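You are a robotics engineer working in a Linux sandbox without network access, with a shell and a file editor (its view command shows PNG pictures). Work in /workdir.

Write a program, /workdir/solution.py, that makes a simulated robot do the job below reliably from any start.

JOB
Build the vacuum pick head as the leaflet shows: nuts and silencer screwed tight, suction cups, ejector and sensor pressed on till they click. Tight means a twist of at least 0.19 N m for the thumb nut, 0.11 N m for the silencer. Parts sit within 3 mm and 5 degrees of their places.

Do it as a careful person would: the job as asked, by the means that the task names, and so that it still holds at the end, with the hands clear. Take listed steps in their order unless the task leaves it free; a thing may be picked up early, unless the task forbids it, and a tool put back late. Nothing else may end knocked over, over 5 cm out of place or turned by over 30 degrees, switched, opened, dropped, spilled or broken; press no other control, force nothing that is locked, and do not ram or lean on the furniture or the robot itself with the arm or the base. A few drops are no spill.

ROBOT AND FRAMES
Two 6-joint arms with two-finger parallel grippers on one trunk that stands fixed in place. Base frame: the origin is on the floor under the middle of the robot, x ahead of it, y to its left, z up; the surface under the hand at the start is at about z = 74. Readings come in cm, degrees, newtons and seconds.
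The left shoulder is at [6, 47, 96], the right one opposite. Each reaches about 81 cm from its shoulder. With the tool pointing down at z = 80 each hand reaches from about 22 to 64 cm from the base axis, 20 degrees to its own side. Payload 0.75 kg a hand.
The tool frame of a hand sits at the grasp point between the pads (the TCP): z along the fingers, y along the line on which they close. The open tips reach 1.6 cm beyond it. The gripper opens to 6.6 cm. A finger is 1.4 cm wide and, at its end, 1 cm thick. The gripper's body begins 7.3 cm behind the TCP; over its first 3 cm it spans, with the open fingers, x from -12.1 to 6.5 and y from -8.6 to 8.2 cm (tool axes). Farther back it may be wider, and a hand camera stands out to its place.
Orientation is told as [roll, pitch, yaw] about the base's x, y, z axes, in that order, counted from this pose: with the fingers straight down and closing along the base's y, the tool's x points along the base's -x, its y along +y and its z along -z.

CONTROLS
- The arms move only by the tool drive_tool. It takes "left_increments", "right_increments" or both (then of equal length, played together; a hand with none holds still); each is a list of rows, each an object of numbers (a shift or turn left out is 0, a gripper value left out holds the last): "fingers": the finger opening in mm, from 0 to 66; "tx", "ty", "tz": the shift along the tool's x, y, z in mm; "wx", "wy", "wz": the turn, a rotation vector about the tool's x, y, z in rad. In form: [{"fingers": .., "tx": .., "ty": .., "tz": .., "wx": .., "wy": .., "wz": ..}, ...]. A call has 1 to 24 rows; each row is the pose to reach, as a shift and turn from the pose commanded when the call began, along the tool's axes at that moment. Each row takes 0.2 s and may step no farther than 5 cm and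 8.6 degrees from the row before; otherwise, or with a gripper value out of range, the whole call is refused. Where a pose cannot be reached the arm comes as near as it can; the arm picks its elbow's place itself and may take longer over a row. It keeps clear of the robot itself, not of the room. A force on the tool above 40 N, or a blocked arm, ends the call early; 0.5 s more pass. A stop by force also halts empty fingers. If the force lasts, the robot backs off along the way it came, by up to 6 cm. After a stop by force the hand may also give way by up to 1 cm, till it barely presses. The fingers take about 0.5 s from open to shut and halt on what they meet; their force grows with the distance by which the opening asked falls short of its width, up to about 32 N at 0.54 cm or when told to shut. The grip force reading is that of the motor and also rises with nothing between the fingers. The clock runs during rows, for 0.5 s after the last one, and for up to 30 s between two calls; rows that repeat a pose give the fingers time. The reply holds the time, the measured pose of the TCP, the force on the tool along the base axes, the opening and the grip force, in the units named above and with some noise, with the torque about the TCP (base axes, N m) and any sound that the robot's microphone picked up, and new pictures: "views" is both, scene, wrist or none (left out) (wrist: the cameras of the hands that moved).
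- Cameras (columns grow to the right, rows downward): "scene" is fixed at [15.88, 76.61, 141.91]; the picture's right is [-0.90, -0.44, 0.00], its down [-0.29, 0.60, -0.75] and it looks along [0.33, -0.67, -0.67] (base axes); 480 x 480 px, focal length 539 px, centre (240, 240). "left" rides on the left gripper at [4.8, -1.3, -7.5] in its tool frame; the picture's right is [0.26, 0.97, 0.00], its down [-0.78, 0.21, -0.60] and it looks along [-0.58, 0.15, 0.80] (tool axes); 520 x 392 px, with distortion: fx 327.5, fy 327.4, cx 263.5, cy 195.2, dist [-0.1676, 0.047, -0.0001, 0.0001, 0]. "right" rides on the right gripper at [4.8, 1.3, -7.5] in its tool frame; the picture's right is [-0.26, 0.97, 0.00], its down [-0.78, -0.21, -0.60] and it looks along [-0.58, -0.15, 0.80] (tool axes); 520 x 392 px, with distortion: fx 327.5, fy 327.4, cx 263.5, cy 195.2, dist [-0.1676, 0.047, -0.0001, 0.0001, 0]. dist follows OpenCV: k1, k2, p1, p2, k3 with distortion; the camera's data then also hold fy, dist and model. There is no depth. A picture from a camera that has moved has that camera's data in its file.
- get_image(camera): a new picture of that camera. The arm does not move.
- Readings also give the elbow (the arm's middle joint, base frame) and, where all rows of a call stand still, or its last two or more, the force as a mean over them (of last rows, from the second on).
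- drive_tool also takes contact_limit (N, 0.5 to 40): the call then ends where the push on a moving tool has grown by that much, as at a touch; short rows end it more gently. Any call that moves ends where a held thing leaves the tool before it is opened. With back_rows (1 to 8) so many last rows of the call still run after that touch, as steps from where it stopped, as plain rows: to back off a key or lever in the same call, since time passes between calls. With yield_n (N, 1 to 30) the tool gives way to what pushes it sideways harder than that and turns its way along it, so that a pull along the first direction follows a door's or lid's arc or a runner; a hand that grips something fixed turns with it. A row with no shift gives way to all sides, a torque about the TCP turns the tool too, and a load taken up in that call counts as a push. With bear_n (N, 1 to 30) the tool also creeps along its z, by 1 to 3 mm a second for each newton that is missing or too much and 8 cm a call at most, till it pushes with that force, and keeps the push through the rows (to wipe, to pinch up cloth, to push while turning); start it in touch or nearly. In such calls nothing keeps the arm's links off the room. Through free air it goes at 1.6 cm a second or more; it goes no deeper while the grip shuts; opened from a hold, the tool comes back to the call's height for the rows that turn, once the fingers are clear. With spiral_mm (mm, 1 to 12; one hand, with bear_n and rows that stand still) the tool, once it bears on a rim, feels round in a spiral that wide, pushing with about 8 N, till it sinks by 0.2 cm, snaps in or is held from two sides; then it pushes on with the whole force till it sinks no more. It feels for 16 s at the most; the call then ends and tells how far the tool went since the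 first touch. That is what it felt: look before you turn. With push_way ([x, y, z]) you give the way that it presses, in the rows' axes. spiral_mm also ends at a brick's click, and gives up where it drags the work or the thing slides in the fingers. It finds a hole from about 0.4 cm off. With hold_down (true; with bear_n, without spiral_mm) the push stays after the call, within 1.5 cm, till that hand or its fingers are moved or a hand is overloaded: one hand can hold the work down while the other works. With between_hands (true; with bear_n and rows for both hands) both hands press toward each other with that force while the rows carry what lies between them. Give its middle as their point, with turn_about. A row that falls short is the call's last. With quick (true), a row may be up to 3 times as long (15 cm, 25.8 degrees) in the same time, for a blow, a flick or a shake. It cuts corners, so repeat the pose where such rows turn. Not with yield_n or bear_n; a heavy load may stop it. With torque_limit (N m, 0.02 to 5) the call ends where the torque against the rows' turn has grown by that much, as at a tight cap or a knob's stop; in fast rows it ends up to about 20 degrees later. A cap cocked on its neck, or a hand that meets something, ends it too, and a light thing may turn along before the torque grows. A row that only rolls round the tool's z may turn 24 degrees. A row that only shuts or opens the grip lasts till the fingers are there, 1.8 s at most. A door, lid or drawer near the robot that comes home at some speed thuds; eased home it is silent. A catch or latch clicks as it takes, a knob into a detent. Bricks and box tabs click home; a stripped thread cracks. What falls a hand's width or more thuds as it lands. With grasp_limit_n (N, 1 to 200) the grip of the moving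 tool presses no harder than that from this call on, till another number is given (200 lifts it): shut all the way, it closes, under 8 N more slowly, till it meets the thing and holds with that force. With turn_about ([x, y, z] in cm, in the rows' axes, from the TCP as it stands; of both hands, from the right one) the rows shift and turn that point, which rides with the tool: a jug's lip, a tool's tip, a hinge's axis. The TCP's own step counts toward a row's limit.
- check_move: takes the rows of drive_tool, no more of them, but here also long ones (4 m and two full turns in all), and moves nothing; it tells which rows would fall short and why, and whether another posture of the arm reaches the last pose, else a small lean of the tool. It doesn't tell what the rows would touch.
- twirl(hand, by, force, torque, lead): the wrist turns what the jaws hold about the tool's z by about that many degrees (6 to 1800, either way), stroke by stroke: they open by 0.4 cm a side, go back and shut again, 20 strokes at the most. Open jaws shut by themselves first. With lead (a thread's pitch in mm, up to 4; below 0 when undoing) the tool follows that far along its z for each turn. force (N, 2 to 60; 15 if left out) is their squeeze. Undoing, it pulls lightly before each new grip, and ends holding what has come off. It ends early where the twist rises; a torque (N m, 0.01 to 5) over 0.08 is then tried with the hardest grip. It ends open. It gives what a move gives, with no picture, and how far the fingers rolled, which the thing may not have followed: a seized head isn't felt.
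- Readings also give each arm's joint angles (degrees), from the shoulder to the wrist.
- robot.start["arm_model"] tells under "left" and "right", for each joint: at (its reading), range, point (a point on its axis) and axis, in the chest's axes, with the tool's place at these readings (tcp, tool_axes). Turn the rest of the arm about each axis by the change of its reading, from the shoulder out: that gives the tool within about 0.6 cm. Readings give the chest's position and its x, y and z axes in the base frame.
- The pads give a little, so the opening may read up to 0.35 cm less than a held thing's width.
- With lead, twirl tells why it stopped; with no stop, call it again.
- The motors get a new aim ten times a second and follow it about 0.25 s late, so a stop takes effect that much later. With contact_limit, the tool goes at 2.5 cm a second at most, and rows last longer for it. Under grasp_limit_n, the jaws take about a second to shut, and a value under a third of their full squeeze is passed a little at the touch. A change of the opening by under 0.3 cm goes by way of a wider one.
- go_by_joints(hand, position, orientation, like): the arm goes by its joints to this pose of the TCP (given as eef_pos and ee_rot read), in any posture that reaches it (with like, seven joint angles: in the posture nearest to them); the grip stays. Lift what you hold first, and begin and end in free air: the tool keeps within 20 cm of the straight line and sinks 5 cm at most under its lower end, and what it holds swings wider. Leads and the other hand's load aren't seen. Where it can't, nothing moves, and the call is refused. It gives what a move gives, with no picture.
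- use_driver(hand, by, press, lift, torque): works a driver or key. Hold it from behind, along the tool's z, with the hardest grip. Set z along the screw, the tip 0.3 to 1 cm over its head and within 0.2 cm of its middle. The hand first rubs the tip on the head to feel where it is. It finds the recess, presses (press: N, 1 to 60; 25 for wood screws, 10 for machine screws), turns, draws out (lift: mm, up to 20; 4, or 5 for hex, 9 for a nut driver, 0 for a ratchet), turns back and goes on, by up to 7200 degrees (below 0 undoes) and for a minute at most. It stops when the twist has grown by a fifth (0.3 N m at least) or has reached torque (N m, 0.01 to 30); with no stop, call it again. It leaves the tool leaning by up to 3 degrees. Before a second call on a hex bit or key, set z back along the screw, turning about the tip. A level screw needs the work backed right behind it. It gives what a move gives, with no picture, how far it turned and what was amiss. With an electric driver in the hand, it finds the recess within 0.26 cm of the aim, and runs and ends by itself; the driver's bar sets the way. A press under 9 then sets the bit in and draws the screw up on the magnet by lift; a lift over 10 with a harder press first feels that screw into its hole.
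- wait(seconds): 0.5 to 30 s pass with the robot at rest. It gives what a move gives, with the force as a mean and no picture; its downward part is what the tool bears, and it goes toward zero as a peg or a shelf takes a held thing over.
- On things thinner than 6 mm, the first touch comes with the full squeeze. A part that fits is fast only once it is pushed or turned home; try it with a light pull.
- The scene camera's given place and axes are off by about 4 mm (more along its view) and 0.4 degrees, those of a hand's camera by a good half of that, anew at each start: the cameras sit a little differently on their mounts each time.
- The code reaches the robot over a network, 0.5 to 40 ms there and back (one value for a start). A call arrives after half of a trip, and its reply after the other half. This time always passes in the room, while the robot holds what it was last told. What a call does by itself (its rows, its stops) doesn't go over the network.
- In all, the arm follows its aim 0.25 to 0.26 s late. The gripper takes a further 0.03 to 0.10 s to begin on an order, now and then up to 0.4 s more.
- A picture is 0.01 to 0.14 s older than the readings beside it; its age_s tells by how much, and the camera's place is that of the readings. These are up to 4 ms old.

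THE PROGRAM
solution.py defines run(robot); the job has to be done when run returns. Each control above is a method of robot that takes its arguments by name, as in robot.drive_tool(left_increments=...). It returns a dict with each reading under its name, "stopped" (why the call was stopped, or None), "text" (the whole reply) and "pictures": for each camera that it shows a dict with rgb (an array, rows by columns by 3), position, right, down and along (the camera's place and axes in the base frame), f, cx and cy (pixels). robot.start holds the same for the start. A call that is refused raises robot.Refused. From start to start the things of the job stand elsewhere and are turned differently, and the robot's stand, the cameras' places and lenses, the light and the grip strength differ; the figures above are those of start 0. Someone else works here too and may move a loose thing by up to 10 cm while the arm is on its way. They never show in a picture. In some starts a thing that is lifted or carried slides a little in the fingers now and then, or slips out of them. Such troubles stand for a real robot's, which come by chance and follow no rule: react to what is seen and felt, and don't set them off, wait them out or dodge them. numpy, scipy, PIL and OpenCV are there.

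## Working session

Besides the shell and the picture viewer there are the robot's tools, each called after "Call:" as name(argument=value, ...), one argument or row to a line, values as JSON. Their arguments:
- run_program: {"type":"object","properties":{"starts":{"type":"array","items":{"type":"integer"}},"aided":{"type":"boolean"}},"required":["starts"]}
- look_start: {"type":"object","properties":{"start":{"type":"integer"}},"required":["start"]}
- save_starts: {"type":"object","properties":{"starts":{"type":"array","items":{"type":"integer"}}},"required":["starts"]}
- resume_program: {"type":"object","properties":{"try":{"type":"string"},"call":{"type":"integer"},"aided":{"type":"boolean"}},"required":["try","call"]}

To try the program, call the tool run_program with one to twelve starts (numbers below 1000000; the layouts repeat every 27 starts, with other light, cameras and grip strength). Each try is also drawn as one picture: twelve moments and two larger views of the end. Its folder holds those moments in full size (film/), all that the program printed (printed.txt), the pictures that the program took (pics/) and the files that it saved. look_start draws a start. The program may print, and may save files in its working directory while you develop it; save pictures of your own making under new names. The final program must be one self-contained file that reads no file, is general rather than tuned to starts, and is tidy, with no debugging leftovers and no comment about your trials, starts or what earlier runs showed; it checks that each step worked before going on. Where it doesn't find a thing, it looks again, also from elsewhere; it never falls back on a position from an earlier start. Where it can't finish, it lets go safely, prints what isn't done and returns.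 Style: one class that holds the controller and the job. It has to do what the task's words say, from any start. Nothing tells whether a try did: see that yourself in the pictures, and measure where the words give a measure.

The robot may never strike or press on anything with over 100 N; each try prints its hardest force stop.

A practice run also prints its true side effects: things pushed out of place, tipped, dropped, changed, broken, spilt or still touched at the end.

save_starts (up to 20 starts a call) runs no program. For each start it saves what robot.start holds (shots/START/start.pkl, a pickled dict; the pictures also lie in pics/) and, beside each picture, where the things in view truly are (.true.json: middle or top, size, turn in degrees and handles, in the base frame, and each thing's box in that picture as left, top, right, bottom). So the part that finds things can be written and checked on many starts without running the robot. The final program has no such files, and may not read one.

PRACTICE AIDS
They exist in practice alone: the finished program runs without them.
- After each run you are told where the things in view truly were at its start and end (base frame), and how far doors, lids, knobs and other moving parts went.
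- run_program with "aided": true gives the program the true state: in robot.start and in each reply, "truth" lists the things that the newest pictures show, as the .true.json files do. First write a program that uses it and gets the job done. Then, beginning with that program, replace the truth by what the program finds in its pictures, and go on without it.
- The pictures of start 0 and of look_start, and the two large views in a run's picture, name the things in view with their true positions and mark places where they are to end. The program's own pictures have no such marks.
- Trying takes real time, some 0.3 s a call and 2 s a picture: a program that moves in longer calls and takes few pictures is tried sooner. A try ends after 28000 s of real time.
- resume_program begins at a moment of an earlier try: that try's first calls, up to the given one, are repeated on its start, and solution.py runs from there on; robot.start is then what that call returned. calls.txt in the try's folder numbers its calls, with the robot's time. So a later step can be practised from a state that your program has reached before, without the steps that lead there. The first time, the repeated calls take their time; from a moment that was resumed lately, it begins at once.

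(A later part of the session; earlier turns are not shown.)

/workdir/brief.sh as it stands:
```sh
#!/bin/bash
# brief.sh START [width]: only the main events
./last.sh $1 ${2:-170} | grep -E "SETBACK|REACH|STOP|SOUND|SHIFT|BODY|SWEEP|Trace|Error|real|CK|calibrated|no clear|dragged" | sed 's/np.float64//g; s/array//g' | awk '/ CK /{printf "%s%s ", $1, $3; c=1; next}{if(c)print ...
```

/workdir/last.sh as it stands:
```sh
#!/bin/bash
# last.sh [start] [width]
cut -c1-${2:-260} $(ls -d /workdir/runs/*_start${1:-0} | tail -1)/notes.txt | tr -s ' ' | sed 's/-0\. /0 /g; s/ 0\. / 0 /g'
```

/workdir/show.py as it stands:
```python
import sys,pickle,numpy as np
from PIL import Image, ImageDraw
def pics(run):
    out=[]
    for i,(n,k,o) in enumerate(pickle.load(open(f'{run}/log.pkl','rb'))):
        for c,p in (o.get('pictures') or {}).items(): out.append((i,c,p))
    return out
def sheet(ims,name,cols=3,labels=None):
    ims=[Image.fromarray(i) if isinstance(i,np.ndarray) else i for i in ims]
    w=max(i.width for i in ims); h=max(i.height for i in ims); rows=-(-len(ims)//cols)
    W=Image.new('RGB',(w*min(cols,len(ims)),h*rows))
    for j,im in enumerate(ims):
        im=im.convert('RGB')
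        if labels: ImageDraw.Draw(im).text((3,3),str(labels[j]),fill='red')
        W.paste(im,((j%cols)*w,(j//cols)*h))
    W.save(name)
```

```bash
cd /workdir && cat src/f_job.py
```

```text
    # ------------------------------------------------------------------------ taking and leaving

    def sight_part(self, hand, part, reaches):
        """Corrects a part's pose from where the hand is; the part must be about where it was."""
        shot, middle = self.look(hand), middle_of(part)
        tilt = (0.2 if part.kind.profile and part.pose[2, 2] > 0.99 else 1.0) * DEG
        prior = about(part.pose, middle, firmness((tilt, tilt, 6 * DEG), (0.6, 0.6, 0.06)))
        fit = fit_thing([shot], part.kind, part.pose, prior, reaches)
        note("  sight", part.kind.name, middle_of(Thing(part.kind, fit.pose)) - middle, round(angle_between(fit.pose[:3, 2], part.pose[:3, 2]) / DEG, 1), fit.count, round(fit.share, 2))  #D
        good = fit.share > 0.4 and norm(middle_of(Thing(part.kind, fit.pose)) - middle) < 1.0
        if good:
            part.pose = fit.pose
        return good

    def close_on(self, hand, width, squeeze=200):
        self.set_fingers(hand, 0, squeeze)
        if squeeze > 20: note("  shut", self.gap(hand), width)  #D
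        if not width - 0.55 < self.gap(hand) < width + 0.4:
            raise Setback("the fingers did not close on the part as they should")

    def grip(self, part, move):
        """Closes a hand on a part, looking at it before the way down and between the fingers."""
        tools, widths, _ = grasps_of(part.kind)
        hand, width = move.hand, widths[move.grasp]

        def tool():
            return level(part) @ tools[move.grasp, move.spin]

        self.travel(hand, tool() @ shift(z=-5), fingers=width + OPENING)
        if not self.sight_part(hand, part, (14, 9, 5, 3, 2)):
            raise Setback(f"the {part.kind.name} is not where it was")
        self.reach(hand, tool() @ shift(z=-2), 0.2, 0.3, 2)
        for _ in range(3):
            self.reach(hand, tool(), 0.1, 0.2, pace=1.0)
            self.sight_part(hand, part, (8, 5, 3, 2))
            miss = (inverse(tool()) @ self.tool(hand))[:3, 3]
            note("  at grasp", miss, truth_in_tool(self, hand, part))  #D
            if (np.abs(miss) < (0.22, 0.25, 0.33)).all():
                break
        held = seated(part.kind, inverse(self.tool(hand)) @ level(part))
        self.close_on(hand, width)
        self.load = Load(hand, part.kind, width, held, held)
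        self.load.seen = self.sight_load(self.look(hand)).pose

    def sight_load(self, shot, freedom=1.0, reaches=(14, 9, 5, 3, 2)):
        load = self.load
        bare = replace(shot, camera=self.mount[load.hand], hidden=np.zeros_like(shot.hidden))
        prior = firmness((0.3 * DEG, 4 * DEG, 0.3 * DEG), (0.3, 0.02, 0.3))
        prior = about(load.seen, (0, 0, 0.8), prior / freedom ** 2)
        return fit_thing([bare], load.kind, load.seen, prior, reaches, edges_past_fingers)

    def watch_load(self):
        """Looks whether the part is still held, and follows it if it has slid in the fingers."""
        load = self.load
        shot = self.look(load.hand)
        if self.gap(load.hand) < load.width - 0.7:
            raise Setback(f"the {load.kind.name} has slipped out")
        fit, still = self.sight_load(shot), self.sight_load(shot, 0.003, (2,))
        slid = fit.pose @ inverse(load.seen)
        note("  load", vector_of(slid)[1] / DEG, carry(slid, load.pose[:3, 3]) - load.pose[:3, 3], fit.count, still.count, round(fit.share, 2), "H", load.pose[:3, 3], truth_in_tool(self, load.hand, load))  #D
        if fit.share > 0.3 and fit.count > 1.15 * still.count + 2:
            load.pose, load.seen = slid @ load.pose, fit.pose
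        return masked(shot, [Thing(load.kind, self.tool(load.hand) @ load.pose)], 3)

    def lift(self, part, move):
        self.grip(part, move)
        self.loose.remove(part)
        if self.slide(move.hand, shift(z=3.5) @ self.tool(move.hand))["stopped"]:
            raise Setback(f"the {part.kind.name} did not come up")

    def let_go(self, hand):
        """Opens the fingers a little and draws them back."""
        self.relax(hand)
        self.set_fingers(hand, max(self.gap(hand), 0.2) + OPENING if self.load is None
                         else self.load.width + OPENING)
        self.load = None
        self.slide(hand, self.tool(hand) @ shift(z=-5))

    def best_spin(self, goal, seat=None):
        """Of the poses like the goal, the one to which the held part is most easily brought."""
        load = self.load
        goals = goal @ spins_of(load.kind)
        costs = self.tool_costs((goals @ inverse(load.pose))[None], np.array([load.width]),
                                self.things(), seat, -0.15)[HANDS.index(load.hand), 0]
        if np.isinf(costs).all():
            raise Setback(f"the {load.kind.name} cannot be brought there as it is held")
        return goals[costs.argmin()]

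    def put_down(self, rest):
        load, hand = self.load, self.load.hand
        rest = self.best_spin(rest)
        self.travel(hand, shift(z=3.5) @ rest @ inverse(load.pose))
        self.watch_load()
        tool = rest @ inverse(load.pose)
        self.reach(hand, shift(z=0.45) @ tool, 0.3, 0.25, 2)
        self.slide(hand, shift(z=-0.08) @ tool, 0.3, push=-1.5 * UP)
        note("  placed", self.tool(hand)[:3, 3] - tool[:3, 3], rest[:3, 3])  #D
        self.loose.append(Thing(load.kind, shift(*(self.tool(hand) - tool)[:2, 3]) @ rest))
        self.let_go(hand)

    def shift_part(self, part, move):
        """Takes a part to the rest of a move, and returns it as it then is."""
        note("SHIFT", part.kind.name, describe(part, move))  #D
        if np.isinf(move.cost):
            raise Setback(f"the {part.kind.name} cannot be grasped")
        self.lift(part, move)
        self.put_down(move.rest)
        return self.loose[-1]

    def put_aside(self, part, keep_clear):
        part = self.inspect(part)
        if part is None:
            raise Setback("a part in the way is not where it was")
        self.shift_part(part, self.way_aside(part, keep_clear))

    # ------------------------------------------------------------------------ moving by dragging

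    def bring_body_in_reach(self):
        """Drags the body by its bar till both hands together can screw all that is screwed."""
        while self.overreach(self.body) > 0:
            move, in_way = self.way_of_body()
            note("BODY", self.overreach(self.body), (move.rest - self.body)[:2, 3], vector_of(move.rest @ inverse(self.body))[2] / DEG, [p.kind.name for p in in_way], describe(Thing(BODY, self.body), move))  #D
            if in_way:
                way = [Thing(BODY, self.body @ motion(share * vector_of(inverse(self.body) @ move.rest)))
                       for share in (0.3, 0.6, 1.0)]
                self.put_aside(in_way[0], way)
            else:
                self.drag_body(move)
            self.spend()

    def drag_body(self, move):
        hand, grasp = move.hand, grasps_of(BODY)[0][move.grasp, 0]
        self.travel(hand, self.body @ grasp @ shift(z=-6), fingers=3.6 + OPENING)
        before = self.body
        if not self.refit_body([self.look(hand)]) or norm((self.body - before)[:3, 3]) > 1.5:
            raise Setback("the body is not where it was")
        for back in (2.5, 0):
            self.reach(hand, self.body @ grasp @ shift(z=-back), 0.15, 0.2)
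        self.close_on(hand, 3.6)
        grasp = inverse(self.body) @ self.tool(hand)
        try:
            self.haul(hand, move.rest @ grasp)
        finally:
            body = self.tool(hand) @ inverse(grasp)
            self.body = flat_pose(*carry(body, (0, BAR_Y, 1.8))[:2], bearing(body[:3, 0])) @ shift(y=-BAR_Y)
        self.let_go(hand)
        self.find_body(self.views(self.outline(), (24, 36)))
        note("  dragged", (self.body - move.rest)[:2, 3], vector_of(move.rest @ inverse(self.body))[2] / DEG, self.overreach(self.body))  #D

    def haul(self, hand, goal):
        """Moves the tool level to a pose, pulling the harder the more a load holds it back."""
        pull = np.zeros(3)
        for _ in range(4):
            if self.slide(hand, goal, 1.0, push=pull)["stopped"]:
                raise Setback("a dragged thing is stuck")
            miss = (goal - self.tool(hand))[:3, 3] * (1, 1, 0)
            note("  haul", miss, pull, self.tool(hand)[2, 3] - goal[2, 3])  #D
            if norm(miss) < 0.5:
                break
            pull = pull + unit(miss) * min(4 * norm(miss), 7)

    def sweep_strip(self, strip):
        """Draws a strip that lies beyond a grasp nearer, with the open fingers behind it."""
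        hand = min(HANDS, key=lambda name: norm(strip.pose[:3, 3] - self.shoulder[name]))
        flat = flat_pose(*strip.pose[:2, 3], bearing(strip.pose[:3, 0]), strip.pose[2, 3])
        if (flat[:3, 3] - self.shoulder[hand]) @ flat[:3, 1] < 0:
            flat = flat @ turn(z=np.pi)
        things = self.things(strip)
        free = [room_at(things, points_of(Thing(STRIP, flat @ shift(y=-way))) + 0.1 * UP).min() > 2.4
                for way in range(1, 13)]
        way = (free + [False]).index(False)
        tools = np.array([flat @ leaning_tool(x, 3.0, 0.5, np.pi / 2, lean * DEG) @ shift(-0.5, 0, -1.6)
                          for x in (0, -1.5, 1.5, -3, 3) for lean in range(0, 55, 5)])
        ends = shift(*-(way + 1.0) * flat[:3, 1]) @ tools
        costs = np.maximum(*(self.tool_costs(poses[:, None], np.full(len(poses), 5.3), things, least=0)
                             for poses in (tools, ends)))[HANDS.index(hand), :, 0]
        costs += 0.3 * norm((tools[:, :3, 3] - flat[:3, 3]) @ flat[:3, :1])
        note("SWEEP", way, costs.min(), costs.argmin())  #D
        if way < 2 or np.isinf(costs).all():
            raise Setback("the strip lies out of reach")
        tool = tools[costs.argmin()]
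        self.travel(hand, shift(z=3.5) @ tool, fingers=6.6)
        self.reach(hand, tool, 0.3, 0.12)
        self.haul(hand, ends[costs.argmin()])
        self.slide(hand, shift(*flat[:3, 1] + 0.5 * UP) @ self.tool(hand))
        self.slide(hand, shift(z=4) @ self.tool(hand))
        strip.pose = shift(*-way * flat[:3, 1]) @ strip.pose

    # ------------------------------------------------------------------------ mounting

    def fetch(self, seat):
        """Lifts a part for a seat, after whatever moves it takes to hold it rightly for that."""
        part = None
        while True:
            self.spend()
            if part is None:
                parts = [part for part in self.loose if part.kind is seat.kind]
                if not parts:
                    raise Setback(f"no {seat.kind.name} is to be seen")
                part = min(parts, key=lambda part: min(
                    self.way_to_seat(part, seat, self.things(part), 1).cost, 20) - 5 * part.merit)
            part = self.inspect(part)
            if part is None:
                raise Setback(f"the {seat.kind.name} is not where it was")
            askew = level(part) is not part.pose
            move = self.way_aside(part) if askew else self.way_to_seat(part, seat, self.things(part))
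            if np.isinf(move.cost):
                self.make_room(part, seat)
            elif move.rest is not None:
                part = self.shift_part(part, move)
            else:
                note("FETCH", part.kind.name, describe(part, move))  #D
                return self.lift(part, move)

    def make_room(self, part, seat):
        """Takes away a neighbour that bars a part's way, or draws the strip nearer."""
        ends = [part, Thing(seat.kind, self.body @ seat.pose)]
        near = sorted((other for other in self.loose if other is not part),
                      key=lambda other: room_at(ends, points_of(other), 20.0).min())[:3]
        for without in [[other] for other in near] + [near[:2], near]:
            if self.way_to_seat(part, seat, self.things(part, *without)).cost < np.inf:
                return self.put_aside(without[0], [])
        if part.kind is not STRIP:
            raise Setback(f"the {part.kind.name} cannot be grasped")
        return self.sweep_strip(part)

    def insert(self, seat):
        """Tries the held part on its seat, at places round about, till it goes home."""
        load, hand = self.load, self.load.hand
        place = inverse(self.body) @ self.best_spin(self.body @ seat.pose, seat)

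        def home():
            return self.body @ place @ inverse(load.pose)

        for pecks in (PECKS[:3], PECKS[:1] + PECKS[3:]):
            self.travel(hand, shift(z=seat.travel + 3.5) @ home())
            if not self.refit_body([self.watch_load()]):
                raise Setback("the body is not where it was")
            mark_bias(self, seat)  #D
            outward = turn(z=bearing(home()[:3, 3] - self.shoulder[hand]))
            for peck in pecks:
                entry = shift(*carry(outward, (*peck, seat.travel))) @ home()
                if self.enter(hand, seat, entry) and self.press(hand, seat, home()):
                    self.filled.append(seat)
                    return
                self.slide(hand, shift(z=(entry - self.tool(hand))[2, 3] + 0.8) @ self.tool(hand), 1.0)
        raise Setback(f"the {seat.kind.name} does not go home")

    def enter(self, hand, seat, entry):
        """Sets the part lightly on the mouth of its seat; tells whether it sinks in."""
        def sunk():
            return self.clicked() or self.tool(hand)[2, 3] < entry[2, 3] - seat.depth

        self.sounds = ""
        if self.tool(hand)[2, 3] > entry[2, 3] + 1.5:
            self.slide(hand, shift(z=1.0) @ entry)
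        self.reach(hand, shift(z=0.35) @ entry, 0.08, 0.25)
        before = self.tool(hand)[:3, 3] - entry[:3, 3]  #D
        stopped = self.slide(hand, shift(z=-0.1) @ entry, 0.25, push=-4 * UP, rest=2)["stopped"]
        first = self.tool(hand)[2, 3] - entry[2, 3]  #D
        if not stopped and not sunk():
            stopped = self.bear_down(hand, 4)["stopped"]
        note("  peck", seat.kind.name, before, first, self.tool(hand)[:3, 3] - entry[:3, 3], self.sounds, true_miss(self, seat), sunk())  #D
        if stopped:
            raise Setback("the arm was stopped at the seat: " + stopped)
        return sunk()

    def clicked(self):
        return "snap" in self.sounds or "click" in self.sounds

    def press(self, hand, seat, home):
        """Pushes a part that has entered down, step by step; tells whether it has got home."""
        def height():
            return self.tool(hand)[2, 3] - home[2, 3]

        def push_to(level):
            tool = shift(*(self.tool(hand) - home)[:2, 3], level) @ home
            return not self.slide(hand, tool, 0.3, push=-4 * UP, rest=2)["stopped"]

        if seat.twist or seat.click and self.clicked():
            return True
        while height() > 0.9:
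            before = height()
            if not push_to(before - 0.8) or height() > before - 0.25:
                note("  stuck", before, height())  #D
                return False
        force, going = 4, push_to(min(height() - 0.1, 0))
        while going and force < (seat.click or 7) and not self.clicked():
            force, going = force + 3, not self.bear_down(hand, 3)["stopped"]
        note("  pressed", force, height(), self.sounds)  #D
        return self.clicked() if seat.click else height() < 0.35

    def screw(self, hand, seat, width, turns):
        """Runs a part down its thread in a grip that slips at its seat, then tightens it."""
        self.load = None
        self.relax(hand)
        turned = STROKE - self.joints(hand)[5]
        self.roll(hand, STROKE, grasp_limit_n=8)
        upright = self.body @ seat.pose @ leaning_tool(0, 0, seat.kind.grips[0][2] + 0.9)
        self.relax(hand)
        self.set_fingers(hand, width + 0.8)
        self.slide(hand, shift(z=(upright - self.tool(hand))[2, 3]) @ self.tool(hand), 0.5)
        for _ in range(int(1.2 * seat.turns) + 5):
            self.roll(hand, -STROKE, width + 0.8)
            self.close_on(hand, width, 10)
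            stopped = self.roll(hand, STROKE, torque_limit=0.06)["stopped"]
            turned += STROKE + self.joints(hand)[5]
            note("  stroke", round(turned / DEG), bool(stopped), self.state[hand + "_ft_torque"][2])  #D
            if stopped:
                self.relax(hand)
            due = turned > 2 * np.pi * (0.4 * turns if stopped else turns + 0.5)
            if due and self.tighten(hand, seat, width):
                return
        raise Setback(f"the {seat.kind.name} does not get tight")

    def tighten(self, hand, seat, width):
        """Turns on with the hardest grip till the twist is well over what is asked for."""
        def twist_at(angle, fingers=None):
            return self.roll(hand, angle * DEG, fingers)[hand + "_ft_torque"][2]

        twist_at(-50, width + 0.8)
        friction = np.clip(twist_at(-45), 0.02, 0.08)
        self.close_on(hand, width)
        twist = 0.0
        for angle in range(-42, 46, 3):
            twist = max(twist, twist_at(angle) - friction)
            if twist > 1.5 * seat.twist or angle > -12 and twist < 0.07:
                break
        note("  tighten", angle, round(twist, 3), friction, self.sounds)  #D
        return twist > 1.15 * seat.twist

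    def sits_at(self, seat, shots):
        """How a part is off its seat: its pose in the seat's frame, or None if it is not there."""
        others = [thing for thing in self.mounted() if norm(thing.pose[:3, 3] - (self.body @ seat.pose)[:3, 3]) > 0.1]
        shots, fits = [masked(shot, [thing for thing in others if thing.pose[2, 3] > (self.body @ seat.pose)[2, 3] - 0.1 or thing.kind is not STRIP])
                       for shot in shots], []
        for height in (0, 0.5 * seat.travel, seat.travel):
            guess = self.body @ seat.pose @ shift(z=height)
            fits.append(fit_thing(shots, seat.kind, guess, firmness(0.7 * DEG, (0.04, 0.04, 0.3)), (6, 4, 3, 2)))
        fit = max(fits, key=lambda fit: fit.share)
        off = inverse(self.body @ seat.pose) @ fit.pose
        note("  sits", seat.kind.name, off[:3, 3], np.array([f.share for f in fits]), fit.count, truth_on_body(self, Thing(seat.kind, fit.pose), True))  #D
        return off if fit.share > 0.35 else None

    def check(self, seat):
        """Looks at a mounted part from the side; tells whether it sits in its place."""
        part, shots = Thing(seat.kind, self.body @ seat.pose), []
        for _ in range(3):
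            points = middle_of(part) + hole(0, 0, 0, 6.0, 8)[0]
            shots.append(self.view(points, (19, 28), shots, 45 * DEG))
            self.refit_body(shots)
            off = self.sits_at(seat, shots)
            if off is not None and norm(off[:3, 3]) < 0.22:
                return True
        if off is None:
            self.filled.remove(seat)
            raise Setback(f"the {seat.kind.name} is not on its seat")
        return False

    def regrip(self, seat):
        """Takes hold of a part that stands on its seat but is not yet fast."""
        part = Thing(seat.kind, self.body @ seat.pose @ shift(z=0.3))
        self.filled.remove(seat)
        source = self.handling_costs(seat.kind, part.pose, self.things(), seat)
        self.filled.append(seat)
        move = self.best_move(source, [None], np.zeros((1, 1, 1)), 0)
        if np.isinf(move.cost):
            raise Setback(f"the {seat.kind.name} cannot be grasped on its seat")
        self.grip(part, move)
        load, self.load = self.load, None
        spin = max(spins_of(seat.kind), key=lambda spin: np.trace(inverse(self.body @ seat.pose @ spin) @ part.pose))
        if not self.press(load.hand, seat, self.body @ seat.pose @ spin @ inverse(load.pose)):
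            self.filled.remove(seat)
            self.load = load
            raise Setback(f"the {seat.kind.name} does not go home")
        return load

    def mount_part(self, seat):
        if seat in self.filled:
            load, turns = self.regrip(seat), 0
        else:
            self.fetch(seat)
            load, turns = self.load, seat.turns
            self.insert(seat)
        if seat.twist:
            self.screw(load.hand, seat, load.width, turns)
        self.let_go(load.hand)
        if self.check(seat):
            self.finished.append(seat)

    # ------------------------------------------------------------------------ the job

    def spend(self):
        """Counts an effort, so that no step is tried for ever."""
        self.patience -= 1
        if self.state["clock"] > 1900: self.patience = -1  #D
        if self.patience < 0:
            raise Unfinished(f"a step failed again and again ({self.trouble})")

    def free_hands(self):
        """Puts down what is still held, and draws the fingers back from whatever they are at."""
        if self.load is not None and self.gap(self.load.hand) > self.load.width - 0.7:
            try:
                self.rescue_load()
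            except Setback:
                pass
        for hand in HANDS:
            if self.load is not None and self.load.hand == hand or self.tool(hand)[2, 3] < TABLE + 9:
                self.let_go(hand)

    def rescue_load(self):
        load = self.load
        self.slide(load.hand, shift(z=4) @ self.tool(load.hand))
        self.watch_load()
        ways = [way for way in attitudes(load.kind, 8) if way[2, 2] > -0.2]
        rests = self.resting_places(load.kind, self.things(), ways, 2 + 8 // len(ways),
                                    SIDE[load.hand] * 20)
        tools = np.array([rest @ spins_of(load.kind) @ inverse(load.pose) for rest in rests])
        costs = self.tool_costs(tools, np.full(len(rests), load.width), self.things(), least=0)
        costs = costs[HANDS.index(load.hand)].min(1) + [3 * (rest[2, 2] < 0.9) for rest in rests]
        self.put_down(rests[costs.argmin()])

    def persist(self, done, step):
        """Repeats a step till it is done; after a setback, clears the hands and looks round."""
        self.patience = 24
        while not done():
            self.spend()
            try:
                if self.trouble:
                    self.free_hands()
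                    self.survey()
                    self.trouble = None
                step()
            except Setback as setback:
                note("SETBACK", setback)  #D
                self.trouble = str(setback)
                self.patience -= 2

    def prepare(self):
        """Finds the body, by the fixed camera or else from above, and calibrates the arms on it."""
        for attempt in range(4):
            try:
                shots = self.overview(attempt - 1) if attempt else [self.look("scene")]
                if self.locate_body(shots) and self.calibrate():
                    return
            except Setback as setback:
                note("SETBACK", setback)  #D
            self.offsets, self.mount = {hand: np.zeros(6) for hand in HANDS}, dict(self.stated_mount)
        raise Unfinished("the body was not seen well enough to calibrate the arms")

    def build(self):
        try:
            self.prepare()
            checkpoint(self, "cal")  #D
            self.assemble()
        except (Setback, Unfinished) as trouble:
            print("Stopped:", trouble)
        self.withdraw()

    def assemble(self):
        self.trouble = self.trouble or "the table has not been looked over"
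        for seat in SEATS:
            self.persist(lambda: not self.trouble and self.overreach(self.body) <= 0
                         or not self.wanted(SILENCER), self.bring_body_in_reach)
            self.persist(lambda: seat in self.finished, partial(self.mount_part, seat))
            checkpoint(self, str(SEATS.index(seat)))  #D

    def withdraw(self):
        try:
            self.free_hands()
            self.park("left")
            if self.body is None:
                self.park("right")
            else:
                self.view(self.outline(), (36, 46), hands=["right"])
        except Setback as trouble:
            print("The hands are not clear:", trouble)
        missing = [seat.kind.name for seat in SEATS if seat not in self.finished]
        print("Not done: " + ", ".join(missing) if missing else "The pick head is built.")


def run(robot):
    PickHeadBuilder(robot).build()
```

```bash
cd /workdir && cat src/z_dev.py ed.py rp.py calls.py pics.py build.sh
```

```text
# ============================================================================ development only
import pickle as _pk, time as _time, os as _os, traceback as _tb
cv2.setNumThreads(1)
_N = [0]; _TRUTH = [None]
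_TXT = open("notes.txt", "w")
np.set_printoptions(linewidth=300, suppress=True, precision=2)
def note(*a):
    print(f"[{_N[0]}]", *(round(float(x), 2) if isinstance(x, (float, np.floating)) else x for x in a), file=_TXT, flush=True)
class _Recorder:
    def __init__(s, robot):
        s._r = robot; s.start = robot.start; s.Refused = robot.Refused; s.keep("start", {}, robot.start)
    def keep(s, n, k, o):
        o = dict(o)
        if o.get("truth") is not None and o.get("pictures"): _TRUTH[0] = o["truth"]
        if o.get("pictures"):
            o["pictures"] = {c: {**p, "rgb": cv2.imencode(".png", p["rgb"], [cv2.IMWRITE_PNG_COMPRESSION, 1])[1]} for c, p in o["pictures"].items()}
        with open("log.pk", "ab") as f: _pk.dump((n, k, o), f)
    def __getattr__(s, n):
        def f(**k):
            o = getattr(s._r, n)(**k); _N[0] += 1; s.keep(n, k, o)
            if o.get("stopped") and "torque grew" not in o["stopped"]: note("STOP", n, o["stopped"][:150])
            if "out of reach" in o["text"]: note("REACH", [l[-90:] for l in o["text"].splitlines() if "out of reach" in l])
            h = [l for l in o["text"].splitlines() if "heard" in l and "snap" not in l]
            if h: note("SOUND", h)
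            return o
        return f
_NAME = {'stem': 'brass stem', 'cup': 'suction cup', 'nut': 'thumb nut', 'ejector': 'ejector cartridge', 'sensor': 'vacuum sensor', 'strip': 'retaining strip', 'body': 'pick head body', 'leaflet': 'pick head leaflet'}
def _true(name, p):
    return min([t for t in _TRUTH[0] or [] if t["name"] == _NAME.get(name, name)], key=lambda t: norm(np.subtract(t["centre"], p)), default=None)
def report(b, things=None):
    out = []
    for t in (b.fixtures + b.loose if things is None else things):
        m = middle_of(t); tilt = angle_between(t.pose[:3, 2], UP) / DEG
        out.append("%s(%.0f,%.0f,%.1f%s m%.2f)" % (t.kind.name[:3], m[0], m[1], t.pose[2, 3] - TABLE, " t%.0f" % tilt if tilt > 2 else "", t.merit))
    return " ".join(out)
def describe(part, move):
    T = grasps_of(part.kind)[0][move.grasp, move.spin]; W = part.pose @ T
    return "%s cost %.1f lean %.0f/%.0f grip %s -> %s" % (move.hand, move.cost, np.degrees(np.arccos(-T[2, 2])), np.degrees(np.arccos(np.clip(-W[2, 2], -1, 1))), T[:3, 3], "seat" if move.rest is None else "%s %.1f" % (move.rest[:3, 3], move.rest[2, 2]))
def truth_in_tool(b, hand, part):
    pose = b.tool(hand) @ part.pose if isinstance(part, Load) else part.pose
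    m = middle_of(Thing(part.kind, pose)); t = _true(part.kind.name, m)
    return "" if t is None else "true-est %s tilt %s/%.0f" % (t["centre"] - m, t["tilt"], angle_between(pose[:3, 2], UP) / DEG)
_BIAS = [np.zeros(3)]
def mark_bias(b, seat):
    """true minus estimated place of the load's foot, relative to the seat, at the last picture"""
    _BIAS[0] = np.zeros(3) * np.nan
    pose = b.tool(b.load.hand) @ b.load.pose; m = middle_of(Thing(seat.kind, pose))
    t = _true(seat.kind.name, m); B = _true("body", (0, 0, 0))
    if t is None or B is None: return
    true_seat = (flat_pose(*B["centre"][:2], B["yaw"] * DEG) @ seat.pose)[:3, 3]
    _BIAS[0] = (t["centre"] - m) - (true_seat - (b.body @ seat.pose)[:3, 3])
def true_miss(b, seat):
    return "TRUE %s" % ((b.tool(b.load.hand) @ b.load.pose)[:3, 3] - (b.body @ seat.pose)[:3, 3] + _BIAS[0] - seat.travel * UP)
def truth_on_body(b, part, fresh=False):
    if not fresh: return ""
    t = _true(part.kind.name, middle_of(part)); B = _true("body", (0, 0, 0))
    if t is None or B is None: return ""
    return "true %s tilt %s yaw %.0f" % (carry(inverse(flat_pose(*B["centre"][:2], B["yaw"] * DEG)), t["centre"]), t["tilt"], (t["yaw"] - B["yaw"]) % 360)
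_KINDS = {k: v for k, v in globals().items() if isinstance(v, Kind)}
def _plain(x):
    if isinstance(x, Kind): return {"__kind": [k for k, v in _KINDS.items() if v is x][0]}
    if isinstance(x, Seat): return {"__seat": SEATS.index(x)}
    if hasattr(x, "__dataclass_fields__"): return {"__cls": type(x).__name__, **{k: _plain(v) for k, v in x.__dict__.items()}}
    if type(x) is dict: return {k: _plain(v) for k, v in x.items() if k not in ("pictures",)}
    if type(x) in (list, tuple): return type(x)(_plain(v) for v in x)
    return x
def _rich(x):
    if type(x) is dict:
        if "__kind" in x: return _KINDS[x["__kind"]]
        if "__seat" in x: return SEATS[x["__seat"]]
        d = {k: _rich(v) for k, v in x.items() if k != "__cls"}
        if "__cls" in x:
            o = object.__new__(globals()[x["__cls"]]); o.__dict__.update(d); return o
        return d
    if type(x) in (list, tuple): return type(x)(_rich(v) for v in x)
    return x
def checkpoint(b, name):
    _pk.dump(_plain({k: v for k, v in b.__dict__.items() if k != "robot"}), open(f"ck_{name}.pkl", "wb")); note("CK", name, "clock", b.state["clock"], "cpu %.0f" % _time.process_time())
def restore(robot, path):
    b = object.__new__(PickHeadBuilder); b.__dict__.update(_rich(_pk.load(open(path, "rb")))); b.robot = robot
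    return b
_run = run
def run(robot):
    t = _time.time()
    try: _run(_Recorder(robot))
    except Exception:
        note(_tb.format_exc()); print(_tb.format_exc()[-400:])
    note("real %.0f s, cpu %.0f s" % (_time.time() - t, _time.process_time()))
def sub(part,*pairs):
    p=f'/workdir/src/{part}.py'; s=open(p).read()
    for a,b in zip(pairs[::2],pairs[1::2]):
        assert s.count(a)==1,(s.count(a),a[:80]); s=s.replace(a,b)
    open(p,'w').write(s)
def block(part,start,end,new):
    """replace from the line holding start up to (not including) the text end"""
    p=f'/workdir/src/{part}.py'; s=open(p).read()
    assert s.count(start)==1,(s.count(start),start); i=s.index(start); j=s.index(end,i+len(start)) if end else len(s)
    open(p,'w').write(s[:i]+new+s[j:])
"""replay helpers for whole-job runs"""
from off import *
G={'note':lambda *a:None}
src=source('a_base','b_vision','c_parts','c_scene','d_ctrl','e_plan','f_job')
dev=source('z_dev'); dev=dev[dev.index('_NAME ='):dev.index('_run = run')]
exec(src+'\nimport pickle as _pk, time as _time\n_TRUTH=[None]\n'+dev,G); globals().update({k:v for k,v in G.items() if not k.startswith('__') and k not in('run','load','sheet')})
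def builder(run,ck): return G['restore'](None,f'{run}/ck_{ck}.pkl')
def shot_of(b,L,i):
    for n,k,o in L[max(0,i-60):i+1]: b.state.update(o)
    c=L[i][1].get('camera'); G['_TRUTH'][0]=L[i][2].get('truth')
    return b.shot_from(c,dec(L[i][2]['pictures'][c]))
def looks(L,a,b_): return [i for i in range(a,b_+1) if L[i][0]=='get_image']
def overlay(shot,part,half=45,k=4):
    uv=pixels_of(shot,middle_of(part)); im,f=crop(shot,uv,half,k)
    e=edges_of_kind(part.kind,shot,part.pose) if part.kind is not BODY else body_edges(shot,part.pose)
    return dots(im,f(pixels_of(shot,carry(part.pose,e[0]))))
from off import *
L=load(sys.argv[1]); a,b=int(sys.argv[2]),int(sys.argv[3]); 
for i in range(a,b+1):
    n,k,o=L[i]
    hs=[h for h in('left','right') if h+'_increments' in k] or [k.get('camera')]
    h=hs[0]
    if h not in('left','right') or 'clock' not in o: print(i,n,k); continue
    rows=k.get(h+'_increments',[]); r=rows[-1] if rows else {}
    print(i,h[0],len(rows),'%.1f'%o['clock'],np.array([r.get(q,0) for q in('tx','ty','tz')])/10,'pos',np.array(o[h+'_eef_pos']),'J',np.delete(o[h+'_joint angles'],2).round(1),'F',np.array(o[h+'_contact_force']),'g',o[h+'_finger_gap'],(o['stopped'] or '')[:60], ' | '.join(l[:200] for l in o['text'].splitlines() if ':' not in l[:22] or 'short' in l)[:260] if len(sys.argv)>4 else '')
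from off import *
L=load(sys.argv[1]); idx=[int(a) for a in sys.argv[2:]] or [i for i,(n,k,o) in enumerate(L) if o.get('pictures') and i]
ims=[]
for i in idx:
    im=dec(list(L[i][2]['pictures'].values())[0])['rgb'].copy()
    if len(idx)>4: im=cv2.resize(im,None,fx=.62,fy=.62,interpolation=cv2.INTER_AREA)
    cv2.putText(im,str(i),(3,14),0,.5,(255,255,0)); ims.append(im)
grid(ims,4 if len(idx)>4 else 2)
#!/bin/bash
# build.sh dev [extra parts] | final  -> solution.py
cd /workdir; out=solution.py; : > $out; mode=$1; shift
for p in a_base b_vision c_parts c_scene d_ctrl e_plan f_job "$@"; do cat src/$p.py >> $out; done
if [ "$mode" = final ]; then sed -i '/#D$/d' $out; else cat src/z_dev.py >> $out; fi
python3 -m py_compile $out && wc -l $out
```

```bash
cd /workdir && for s in 2 4 11 12 25; do echo "== $s"; ./brief.sh $s 130; done
```

```text
== 2
[42] calibrated 14 [1.26 1.24 1.5 1.36 1.12 1.16 0.83 1.72 1.49 2.16 2.47 2.31 2.57 1.7 ] [53.59 -2.48] -9.48 [([-0.11, -0.4
[42]cal 
[67] BODY 12.89 [-13. 7.] -50.0 ['ejector', 'cup'] left cost 4.5 lean 15/15 grip [-10.32 -2.8 3.01] -> [40.58 4.5 74. ] 1
[71] SHIFT ejector left cost 0.3 lean 0/0 grip [0. 0 2.9] -> [32.8 24. 74. ] 1.0
[88] BODY 12.89 [-13. 7.] -50.0 ['cup'] left cost 4.5 lean 15/15 grip [-10.32 -2.8 3.01] -> [40.58 4.5 74. ] 1.0
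[92] SHIFT cup left cost 0.5 lean 0/0 grip [0. 0 2.3] -> [38.8 28. 74. ] 1.0
[107] BODY 12.89 [-13. 7.] -50.0 [] left cost 4.5 lean 15/15 grip [-10.32 -2.8 3.01] -> [40.58 4.5 74. ] 1.0
[121] dragged [0.48 0.33] -1.81 -2.53
[150]0 [174]1 [202]2 [231]3 [271]4 
[275] SHIFT nut right cost 7.3 lean 23/22 grip [-0.48 0 2.1 ] -> [30.8 -2. 74. ] 1.0
[320] SETBACK the fingers did not close on the part as they should
[507]5 
[586] STOP drive_tool stopped in row 1 (right hand): the held thing left the tool; the commanded pose is now the measured one
[615] SETBACK the fingers did not close on the part as they should
[652] SETBACK the body is not to be seen
[682] SETBACK the nut cannot be grasped on its seat
[703] SETBACK the nut cannot be grasped on its seat
[728] SETBACK the nut cannot be grasped on its seat
[754] SETBACK the nut cannot be grasped on its seat
[791] SETBACK the fingers did not close on the part as they should
[828] SETBACK the body is not to be seen
[831] real 2031 s, cpu 211 s
== 4
[39] calibrated 14 [0.94 1.23 1.02 1.02 1.13 1.39 1.06 1.87 1.25 1.61 2.18 1.28 2.49 2.72] [ 48.72 -10.02] -179.18 [([ 1.36, 
[39]cal 
[64] BODY 9.61 [-11. -5.] 8.0 ['nut'] right cost 0.9 lean 8/8 grip [ 0.16 -2.8 3.04] -> [ 37.78 -15. 74. ] 1.0
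[68] SHIFT nut right cost 0.8 lean 0/0 grip [0. 0 2.2] -> [26. -2. 74.] 1.0
[83] BODY 9.61 [-11. -5.] 8.0 [] right cost 0.9 lean 8/8 grip [ 0.16 -2.8 3.04] -> [ 37.78 -15. 74. ] 1.0
[98] dragged [ 0.46 -0.21] -0.58 -1.26
[123]0 [186]1 
[257] SETBACK the stem does not go home
[341]2 [368]3 [401]4 
[416] SETBACK the body is not where it was
[469] SETBACK the body is not where it was
[521] SETBACK the body is not where it was
[569] SETBACK the body is not where it was
[623] SETBACK the body is not where it was
[675] SETBACK the body is not where it was
[689] real 1531 s, cpu 189 s
== 11
[42] calibrated 14 [1.4 1.53 1.67 1.53 1.36 1.01 1.37 1.13 1.19 2.04 1.86 1.93 1.44 0.99] [37.72 -7. ] -91.55 [([-1.43, 0.
[42]cal [92]0 [125]1 [168]2 [194]3 [225]4 
[230] SHIFT nut left cost 6.8 lean 8/8 grip [-0.12 0.12 2.19] -> [39.2 12. 74. ] 1.0
[349]5 [418]6 
[422] SETBACK the silencer is not where it was
[489]7 [517]8 [543]9 [566]10 [590]11 [615]12 
[629] SETBACK the body is not where it was
[685] SETBACK the body is not where it was
[740] SETBACK the body is not where it was
[790] SETBACK the body is not where it was
[844] SETBACK the body is not where it was
[900] SETBACK the body is not where it was
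[916] real 2213 s, cpu 259 s
== 12
[43] calibrated 14 [1.07 1.19 0.65 1.75 1.82 1.22 0.72 0.71 1.29 1.13 0.93 1.68 0.93 0.95] [ 43. -10.12] 175.88 [([-1.21, 
[43]cal 
[68] BODY 4.45 [-1. 0.] -36.0 [] right cost 0.9 lean 0/0 grip [ 0 -2.8 3.05] -> [ 41.99 -10.09 74. ] 1.0
[81] dragged [ 0.52 -0.22] -9.02 0.05
[81] BODY 0.05 [-1. 0.] -8.0 [] right cost 1.0 lean 0/0 grip [ 0 -2.8 3.05] -> [ 41.51 -10.31 74. ] 1.0
[94] dragged [ 0.59 -0.23] -5.39 -0.88
[118]0 [157]1 [196]2 [229]3 
[234] SHIFT strip right cost 4.2 lean 0/30 grip [-4.5 0 1.75] -> [ 52. -56. 74.] 1.0
[282]4 
[296] SETBACK the body is not where it was
[347] SETBACK the body is not where it was
[399] SETBACK the body is not where it was
[452] SETBACK the body is not where it was
[502] SETBACK the body is not where it was
[555] SETBACK the body is not where it was
[569] real 1341 s, cpu 181 s
== 25
[39] calibrated 14 [1.21 1.81 1.34 1.6 2.16 1.66 1.21 1.06 1.23 1.05 1.68 1.28 1.71 1.19] [40.84 7.08] 2.95 [([-1.01, -0.21
[39]cal 
[65] BODY 4.85 [-2. -5.] 50.0 [] left cost 1.1 lean 8/8 grip [ 0.16 -2.8 3.04] -> [38.84 2.06 74. ] 1.0
[80] dragged [0.52 0.61] 6.84 -0.84
[108]0 [157]1 [195]2 [234]3 [265]4 
[291] SETBACK the fingers did not close on the part as they should
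[465]5 
[469] SHIFT nut right cost 7.3 lean 15/15 grip [0.28 0.16 2.16] -> [29.6 12. 74. ] 1.0
[503] SETBACK the body is not where it was
[555] SETBACK the body is not where it was
[599] SETBACK the nut is not where it was
[638] SETBACK the body is not where it was
[692] SETBACK the body is not where it was
[744] SETBACK the body is not where it was
[759] real 1702 s, cpu 181 s
```

```bash
cd /workdir && for s in 6 8 14 20 23; do echo "== $s"; ./brief.sh $s 130; done; cat off.py
```

```text
== 6
[39] calibrated 14 [1.89 1.81 1.96 1.97 1.46 1.92 1.4 1.18 1.44 1.52 1. 2.33 1.01 0.77] [40.06 -6.48] -110.06 [([-0.3 , -0
[39]cal [93]0 [123]1 [152]2 [179]3 
[193] STOP drive_tool stopped in row 4 (right hand): the held thing left the tool; the commanded pose is now the measured one
[193] SETBACK the arm was stopped on its way: stopped in row 4 (right hand): the held thing left the tool; the commanded pose is n
[251]4 
[255] SHIFT nut right cost 6.3 lean 0/0 grip [0. 0 2.2] -> [30.8 2. 74. ] 1.0
[295] SETBACK the fingers did not close on the part as they should
[460]5 
[465] SHIFT nut right cost 8.5 lean 38/37 grip [-0.76 0 1.94] -> [ 32.4 -26. 74. ] 1.0
[512] SETBACK the fingers did not close on the part as they should
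[733]6 
[737] SHIFT silencer right cost 5.9 lean 30/30 grip [-0.24 -0.06 3.43] -> [ 48. -14. 74.] 1.0
[798]7 
[804] SETBACK the ejector is not where it was
[833] SHIFT ejector right cost 9.7 lean 60/30 grip [0. 1.08 3.02] -> [ 27.2 -24. 74. ] 1.0
[843] SETBACK the ejector cannot be brought there as it is held
[886] SHIFT ejector right cost 9.7 lean 60/33 grip [0. 1.08 3.02] -> [ 32. -36. 74.] 1.0
[933]8 [957]9 [980]10 [1003]11 [1031]12 
[1046] SETBACK the body is not where it was
[1108]13 
[1110] real 2520 s, cpu 213 s
== 8
[42] calibrated 14 [0.84 1.33 0.88 1.04 0.75 1.23 1.2 0.71 0.94 0.88 1.47 0.85 1.62 1.36] [44.2 -3.95] -98.06 [([ 1.25, -0.
[42]cal 
[67] BODY 0.96 [-2. -2.] 0.0 ['sensor'] right cost 0.8 lean 0/0 grip [ 0 -2.8 3.05] -> [42.22 -5.94 74. ] 1.0
[71] SHIFT sensor right cost 4.1 lean 90/2 grip [0. 1.25 2.3 ] -> [ 26.43 -17.17 75.05] 0.0
[87] BODY 0.96 [-2. -2.] 0.0 [] right cost 0.8 lean 0/0 grip [ 0 -2.8 3.05] -> [42.22 -5.94 74. ] 1.0
[100] dragged [0.1 0.14] 0.05 -1.7
[138]0 [187]1 [217]2 [264]3 [310]4 
[315] SHIFT nut right cost 6.2 lean 0/0 grip [0. 0 2.2] -> [33.6 -2. 74. ] 1.0
[408]5 
[458] SETBACK the fingers did not close on the part as they should
[665]6 
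[669] SETBACK the silencer is not where it was
[754]7 
[765] SETBACK the fingers did not close on the part as they should
[798] SHIFT ejector right cost 12.4 lean 105/15 grip [0. 1.21 2.08] -> [30.47 6.87 74.95] 0.0
[961] SETBACK the ejector does not go home
[1000] SHIFT ejector left cost 21.9 lean 142/37 grip [ 0.74 -0.2 1.41] -> [27.6 16. 74.95] 0.0
[1021] SHIFT ejector left cost 11.8 lean 98/9 grip [0. 1.24 2.24] -> [30.87 6.87 74.95] 0.0
[1083]8 
[1087] SHIFT sensor right cost 14.9 lean 98/8 grip [0. 1.24 2.14] -> [30.83 6.83 75.05] 0.0
[1107] SHIFT sensor left cost 9.1 lean 52/37 grip [0. 0.71 2.85] -> [32. 8. 74.] 1.0
[1154]9 [1182]10 [1209]11 [1242]12 [1269]13 
[1271] real 3072 s, cpu 278 s
== 14
[45] calibrated 14 [1.17 0.64 0.8 1.46 0.89 1.57 0.63 1.62 1.46 2.24 1.5 0.98 1.21 0.91] [41.2 7.52] -90.78 [([-0.58, -0.
[45]cal [97]0 [134]1 [158]2 [184]3 
[189] SWEEP 12 inf 0
[189] SETBACK the strip lies out of reach
[215] SWEEP 12 inf 0
[215] SETBACK the strip lies out of reach
[245] SWEEP 12 inf 0
[245] SETBACK the strip lies out of reach
[275] SWEEP 12 inf 0
[275] SETBACK the strip lies out of reach
[301] SWEEP 12 inf 0
[301] SETBACK the strip lies out of reach
[331] SWEEP 12 inf 0
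[331] SETBACK the strip lies out of reach
[333] real 893 s, cpu 150 s
== 20
[41] calibrated 14 [2. 2.18 2.35 1.35 3.03 1.57 1.66 1.22 1.76 1.55 1.78 0.91 1.32 0.76] [47.53 -6.5 ] 94.82 [([ 0.05, -0.3
[41]cal 
[66] BODY 1.06 [-2. 2.] 0.0 [] right cost 1.4 lean 0/0 grip [-5. -2.8 3.05] -> [45.6 -4.46 74. ] 1.0
[80] dragged [0.18 0.06] 0.56 -1.58
[111]0 
[146] SETBACK a pose is out of reach
[212]1 [250]2 
[254] SHIFT stem left cost 16.4 lean 98/3 grip [0. 1.24 3.04] -> [28.58 23.82 75.13] -0.1
[278] SHIFT stem left cost 10.3 lean 60/39 grip [0. 1.08 3.83] -> [30.4 12. 74. ] 1.0
[346]3 [411]4 
[441] SETBACK the fingers did not close on the part as they should
[617]5 
[621] SHIFT nut right cost 6.3 lean 0/0 grip [0. 0 2.2] -> [32.4 0 74. ] 1.0
[676] STOP drive_tool stopped in row 9 (left hand): the held thing left the tool; the commanded pose is now the measured one
[679] SETBACK the fingers did not close on the part as they should
[716] SETBACK the fingers did not close on the part as they should
[755] SETBACK the fingers did not close on the part as they should
[791] SETBACK the fingers did not close on the part as they should
[828] SETBACK the fingers did not close on the part as they should
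[855] SETBACK the nut is not where it was
[893] SETBACK the fingers did not close on the part as they should
[928] SETBACK the fingers did not close on the part as they should
[934] real 2065 s, cpu 216 s
== 23
[42] calibrated 14 [1.57 1.82 0.92 1.62 0.98 1.61 1.71 1.3 0.88 1.36 1.56 1.62 0.88 0.71] [42.77 2.03] -135.96 [([ 2.57, -0
[42]cal 
[68] BODY 2.41 [-1. -5.] 8.0 ['nut'] left cost 1.2 lean 8/8 grip [-0.16 -2.8 3.04] -> [41.71 -2.88 74. ] 1.0
[73] SHIFT nut right cost 0.8 lean 0/0 grip [0. 0 2.2] -> [ 31.2 -22. 74. ] 1.0
[88] BODY 2.41 [-1. -5.] 8.0 [] left cost 1.2 lean 8/8 grip [-0.16 -2.8 3.04] -> [41.71 -2.88 74. ] 1.0
[105] dragged [-0.77 -0.63] -0.1 -2.48
[129]0 [156]1 [213]2 [242]3 
[247] SHIFT strip right cost 4.9 lean 8/10 grip [-2.16 0 1.74] -> [ 53.2 -48. 74. ] 1.0
[346]4 
[351] SHIFT nut right cost 6.2 lean 0/0 grip [0. 0 2.2] -> [31.2 4. 74. ] 1.0
[395] SETBACK the fingers did not close on the part as they should
[423] SETBACK the nut cannot be grasped on its seat
[448] SETBACK the nut cannot be grasped on its seat
[474] SETBACK the nut cannot be grasped on its seat
[495] SETBACK the nut cannot be grasped on its seat
[520] SETBACK the nut cannot be grasped on its seat
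[546] SETBACK the nut cannot be grasped on its seat
[567] SETBACK the nut cannot be grasped on its seat
[569] real 1373 s, cpu 193 s
"""offline helpers: replay of logged runs"""
import os; os.environ['OMP_NUM_THREADS']='1'; os.environ['OPENBLAS_NUM_THREADS']='1'
import pickle, glob, sys, time, json
import numpy as np, cv2
from PIL import Image, ImageDraw
from show import sheet
np.set_printoptions(linewidth=200,suppress=True,precision=2)
def source(*parts): return ''.join(open(f'/workdir/src/{p}.py').read() for p in parts)
def load(run,pictures=True):
    out=[]
    with open(f'{run}/log.pk','rb') as f:
        while True:
            try: out.append(pickle.load(f))
            except (EOFError,pickle.UnpicklingError): break
    return out
def dec(p): return {**p,'rgb':cv2.imdecode(p['rgb'],1)} if p['rgb'].ndim<3 else p
class Fake:
    class Refused(Exception): pass
    def __init__(s,start): s.start={**start,'pictures':{c:dec(p) for c,p in start['pictures'].items()}}
def view(shot,k=1,g=125): return cv2.resize(np.clip(shot.rgb*g,0,255).astype(np.uint8),None,fx=k,fy=k,interpolation=cv2.INTER_CUBIC)
def dots(im,uv,k=1,col=(255,0,0),r=0):
    for q in np.reshape(uv,(-1,2)):
        if np.all(np.abs(q)<3000): cv2.circle(im,tuple(np.round((q+.5)*k-.5).astype(int).tolist()),r,col,-1)
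    return im
def replay(G,run,ck='cal'):
    """builder with the checkpoint's calibration, and the run's log"""
    L=load(run); B=G['PickHeadBuilder']; B.init_job=getattr(B,'init_job',lambda s:None)
    b=B(Fake(L[0][2])); d=pickle.load(open(f'{run}/ck_{ck}.pkl','rb'))
    for k in ('offsets','mount','body','grey'): setattr(b,k,d[k])
    return b,L
def shot_at(b,L,i):
    for n,k,o in L[:i+1]: b.state.update(o)
    c=L[i][1].get('camera') or list(L[i][2]['pictures'])[0]
    return b.shot_from(c,dec(L[i][2]['pictures'][c]))
def grid(ims,cols,path='/workdir/tmp/a.png'):
    w=max(i.shape[1] for i in ims); h=max(i.shape[0] for i in ims); R=(len(ims)+cols-1)//cols
    W=np.zeros((R*h,cols*w,3),np.uint8)
    for i,im in enumerate(ims): W[i//cols*h:i//cols*h+im.shape[0],i%cols*w:i%cols*w+im.shape[1]]=im
    Image.fromarray(W).save(path)
def crop(shot,uv,half,k,g=125):
    M=np.array([[k,0,k*(half-uv[0])+(k-1)/2],[0,k,k*(half-uv[1])+(k-1)/2]],float)
    im=cv2.warpAffine(np.clip(shot.rgb*g,0,255).astype(np.uint8),M,(int(2*half*k),)*2,flags=cv2.INTER_CUBIC)
    return im,(lambda p:np.asarray(p)@M[:,:2].T+M[:,2])
```

```bash
cd /workdir && f(){ ./last.sh $1 210 | awk -v a=$2 -v b=$3 -F'[][]' '$2>=a && $2<=b' | grep -v -E "survey|inspect"; }; declare -f f > fn.sh; echo 2; f 2 300 321; echo 25; f 25 270 292; echo 20; f 20 420 442; echo 23; f 23 372 396; echo 6; f 6 275 296;  f 6 490 513; echo 8; f 8 435 459
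```

```text
2
[302] sight nut [0.04 0.05 0.13] 0.0 89 0.88
[305] sight nut [-0.03 -0.01 0 ] 0.1 95 0.95
[305] at grasp [ 0.01 -0.05 0.02] true-est [-0.56 0.17 -0.2 ] tilt 0/0
[306] shut 2.4 2.5
[310] load -0.43 [-0.03 0.01 0.04] 75 76 0.95 H [-0.01 0 2.18] true-est [-0.63 0.03 -0.01] tilt 0/0
[310] body [-0.08 -0.14 0.01] 102 0.86
[313] peck nut [ 0 -0.07 0.34] -0.36 [-0.08 0 -0.36] TRUE [-0.08 -0.05 -0.37] True
[320] SETBACK the fingers did not close on the part as they should
25
[270] FETCH nut right cost 1.5 lean 0/0 grip [0. 0 2.2] -> seat
[272] sight nut [0 -0.01 0.03] 0.1 95 0.95
[276] sight nut [ 0.01 0 -0.07] 0.2 95 0.95
[276] at grasp [ 0.05 0 -0.04] true-est [ 0.09 0.2 -0.07] tilt 0/0
[277] shut 2.43 2.5
[281] load 0.2 [0 -0.01 0.01] 76 76 0.96 H [-0.07 0 2.24] true-est [0.01 0.2 0.04] tilt 0/0
[281] body [-0.14 -0.05 -0.12] 104 0.94
[284] peck nut [-0.05 0.05 0.4 ] -0.55 [-0.02 -0.07 -0.55] TRUE [-0.03 -0.05 -0.51] True
[291] SETBACK the fingers did not close on the part as they should
20
[423] sight nut [ 0.08 -0.03 0.03] 0.1 96 0.96
[423] at grasp [ 0.01 0.05 -0.27] true-est [-0.08 0.24 -0.31] tilt 0/0
[424] shut 2.36 2.5
[428] load -0.58 [ 0.01 0.01 -0.02] 78 78 1.0 H [0 0 2.47] true-est [-0.05 0.22 -0.13] tilt 0/0
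[428] body [ 0 0.04 -0.02] 107 1.0
[434] peck nut [ 0.03 -0.02 0.23] 0.06 [ 0.03 -0.02 -0.43] TRUE [ 0.02 0.03 -0.56] True
[441] SETBACK the fingers did not close on the part as they should
23
[374] sight nut [-0.06 -0.11 0.06] 0.0 88 0.88
[380] sight nut [ 0.03 0 -0.02] 0.1 100 1.0
[380] at grasp [-0.05 0.08 -0.04] true-est [-0.64 -0.09 -0.13] tilt 0/0
[381] shut 2.43 2.5
[385] load 0.27 [ 0.01 0.01 0 ] 80 79 0.99 H [0.04 0 2.24] true-est [-0.51 -0.4 -0.11] tilt 0/0
[385] body [ 0.2 0.05 -0.04] 89 0.98
[388] peck nut [-0.01 -0.04 0.35] -0.35 [-0.05 0.05 -0.35] TRUE [ 0.05 0.01 -0.46] True
[395] SETBACK the fingers did not close on the part as they should
6
[277] sight nut [0.02 0.07 0.08] 0.0 91 0.9
[280] sight nut [-0.01 -0.02 -0.1 ] 0.2 97 0.97
[280] at grasp [-0.04 -0.01 -0.07] true-est [ 0.18 0.44 -0.1 ] tilt 0/0
[281] shut 2.41 2.5
[285] load -0.85 [-0.06 0.02 0.06] 73 67 0.95 H [ 0.03 0 2.27] true-est [ 0.23 0.44 -0.02] tilt 0/0
[285] body [-0.21 0 -0.11] 66 0.86
[288] peck nut [-0.01 -0.03 0.35] -0.55 [-0.13 0.14 -0.55] TRUE [-0.16 0.12 -0.57] True
[295] SETBACK the fingers did not close on the part as they should
[490] sight nut [ 0.03 -0.05 -0.05] 0.1 98 0.98
[490] at grasp [0 -0.01 -0.09] true-est [0.27 0.49 0 ] tilt 0/0
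[491] shut 2.4 2.5
[495] load -0.56 [-0.01 -0.01 -0.01] 72 74 0.91 H [0. 0 2.29] true-est [0.3 0.47 0.13] tilt 2/0
[495] body [-0.04 0 -0.02] 154 0.97
[502] peck nut [-0.01 0.07 0.15] -0.2 [-0.06 -0.09 -0.31] TRUE [-0.23 -0.04 -0.17] True
[510] stroke 455 False -0.02
[512] SETBACK the fingers did not close on the part as they should
8
[437] peck nut [0.02 0.06 0.43] 0.01 [-0.2 -0.2 -0.15] TRUE [-0.38 -0.32 -0.23] False
[444] peck nut [-0.03 -0.11 0.25] -0.01 [ 0.14 0.12 -0.05] TRUE [ 0.22 0.25 -0.14] False
[447] load -6.66 [-0.09 0 -0.23] 74 44 0.91 H [ 0.07 0 1.92] true-est [-0.11 0.59 0.09] tilt 9/0
[447] body [-0.09 0.04 0.03] 112 0.99
[451] peck nut [-0.03 0.04 0.34] -0.41 [-0.03 -0.01 -0.41] TRUE [-0.01 0.09 -0.55] True
[458] SETBACK the fingers did not close on the part as they should
```

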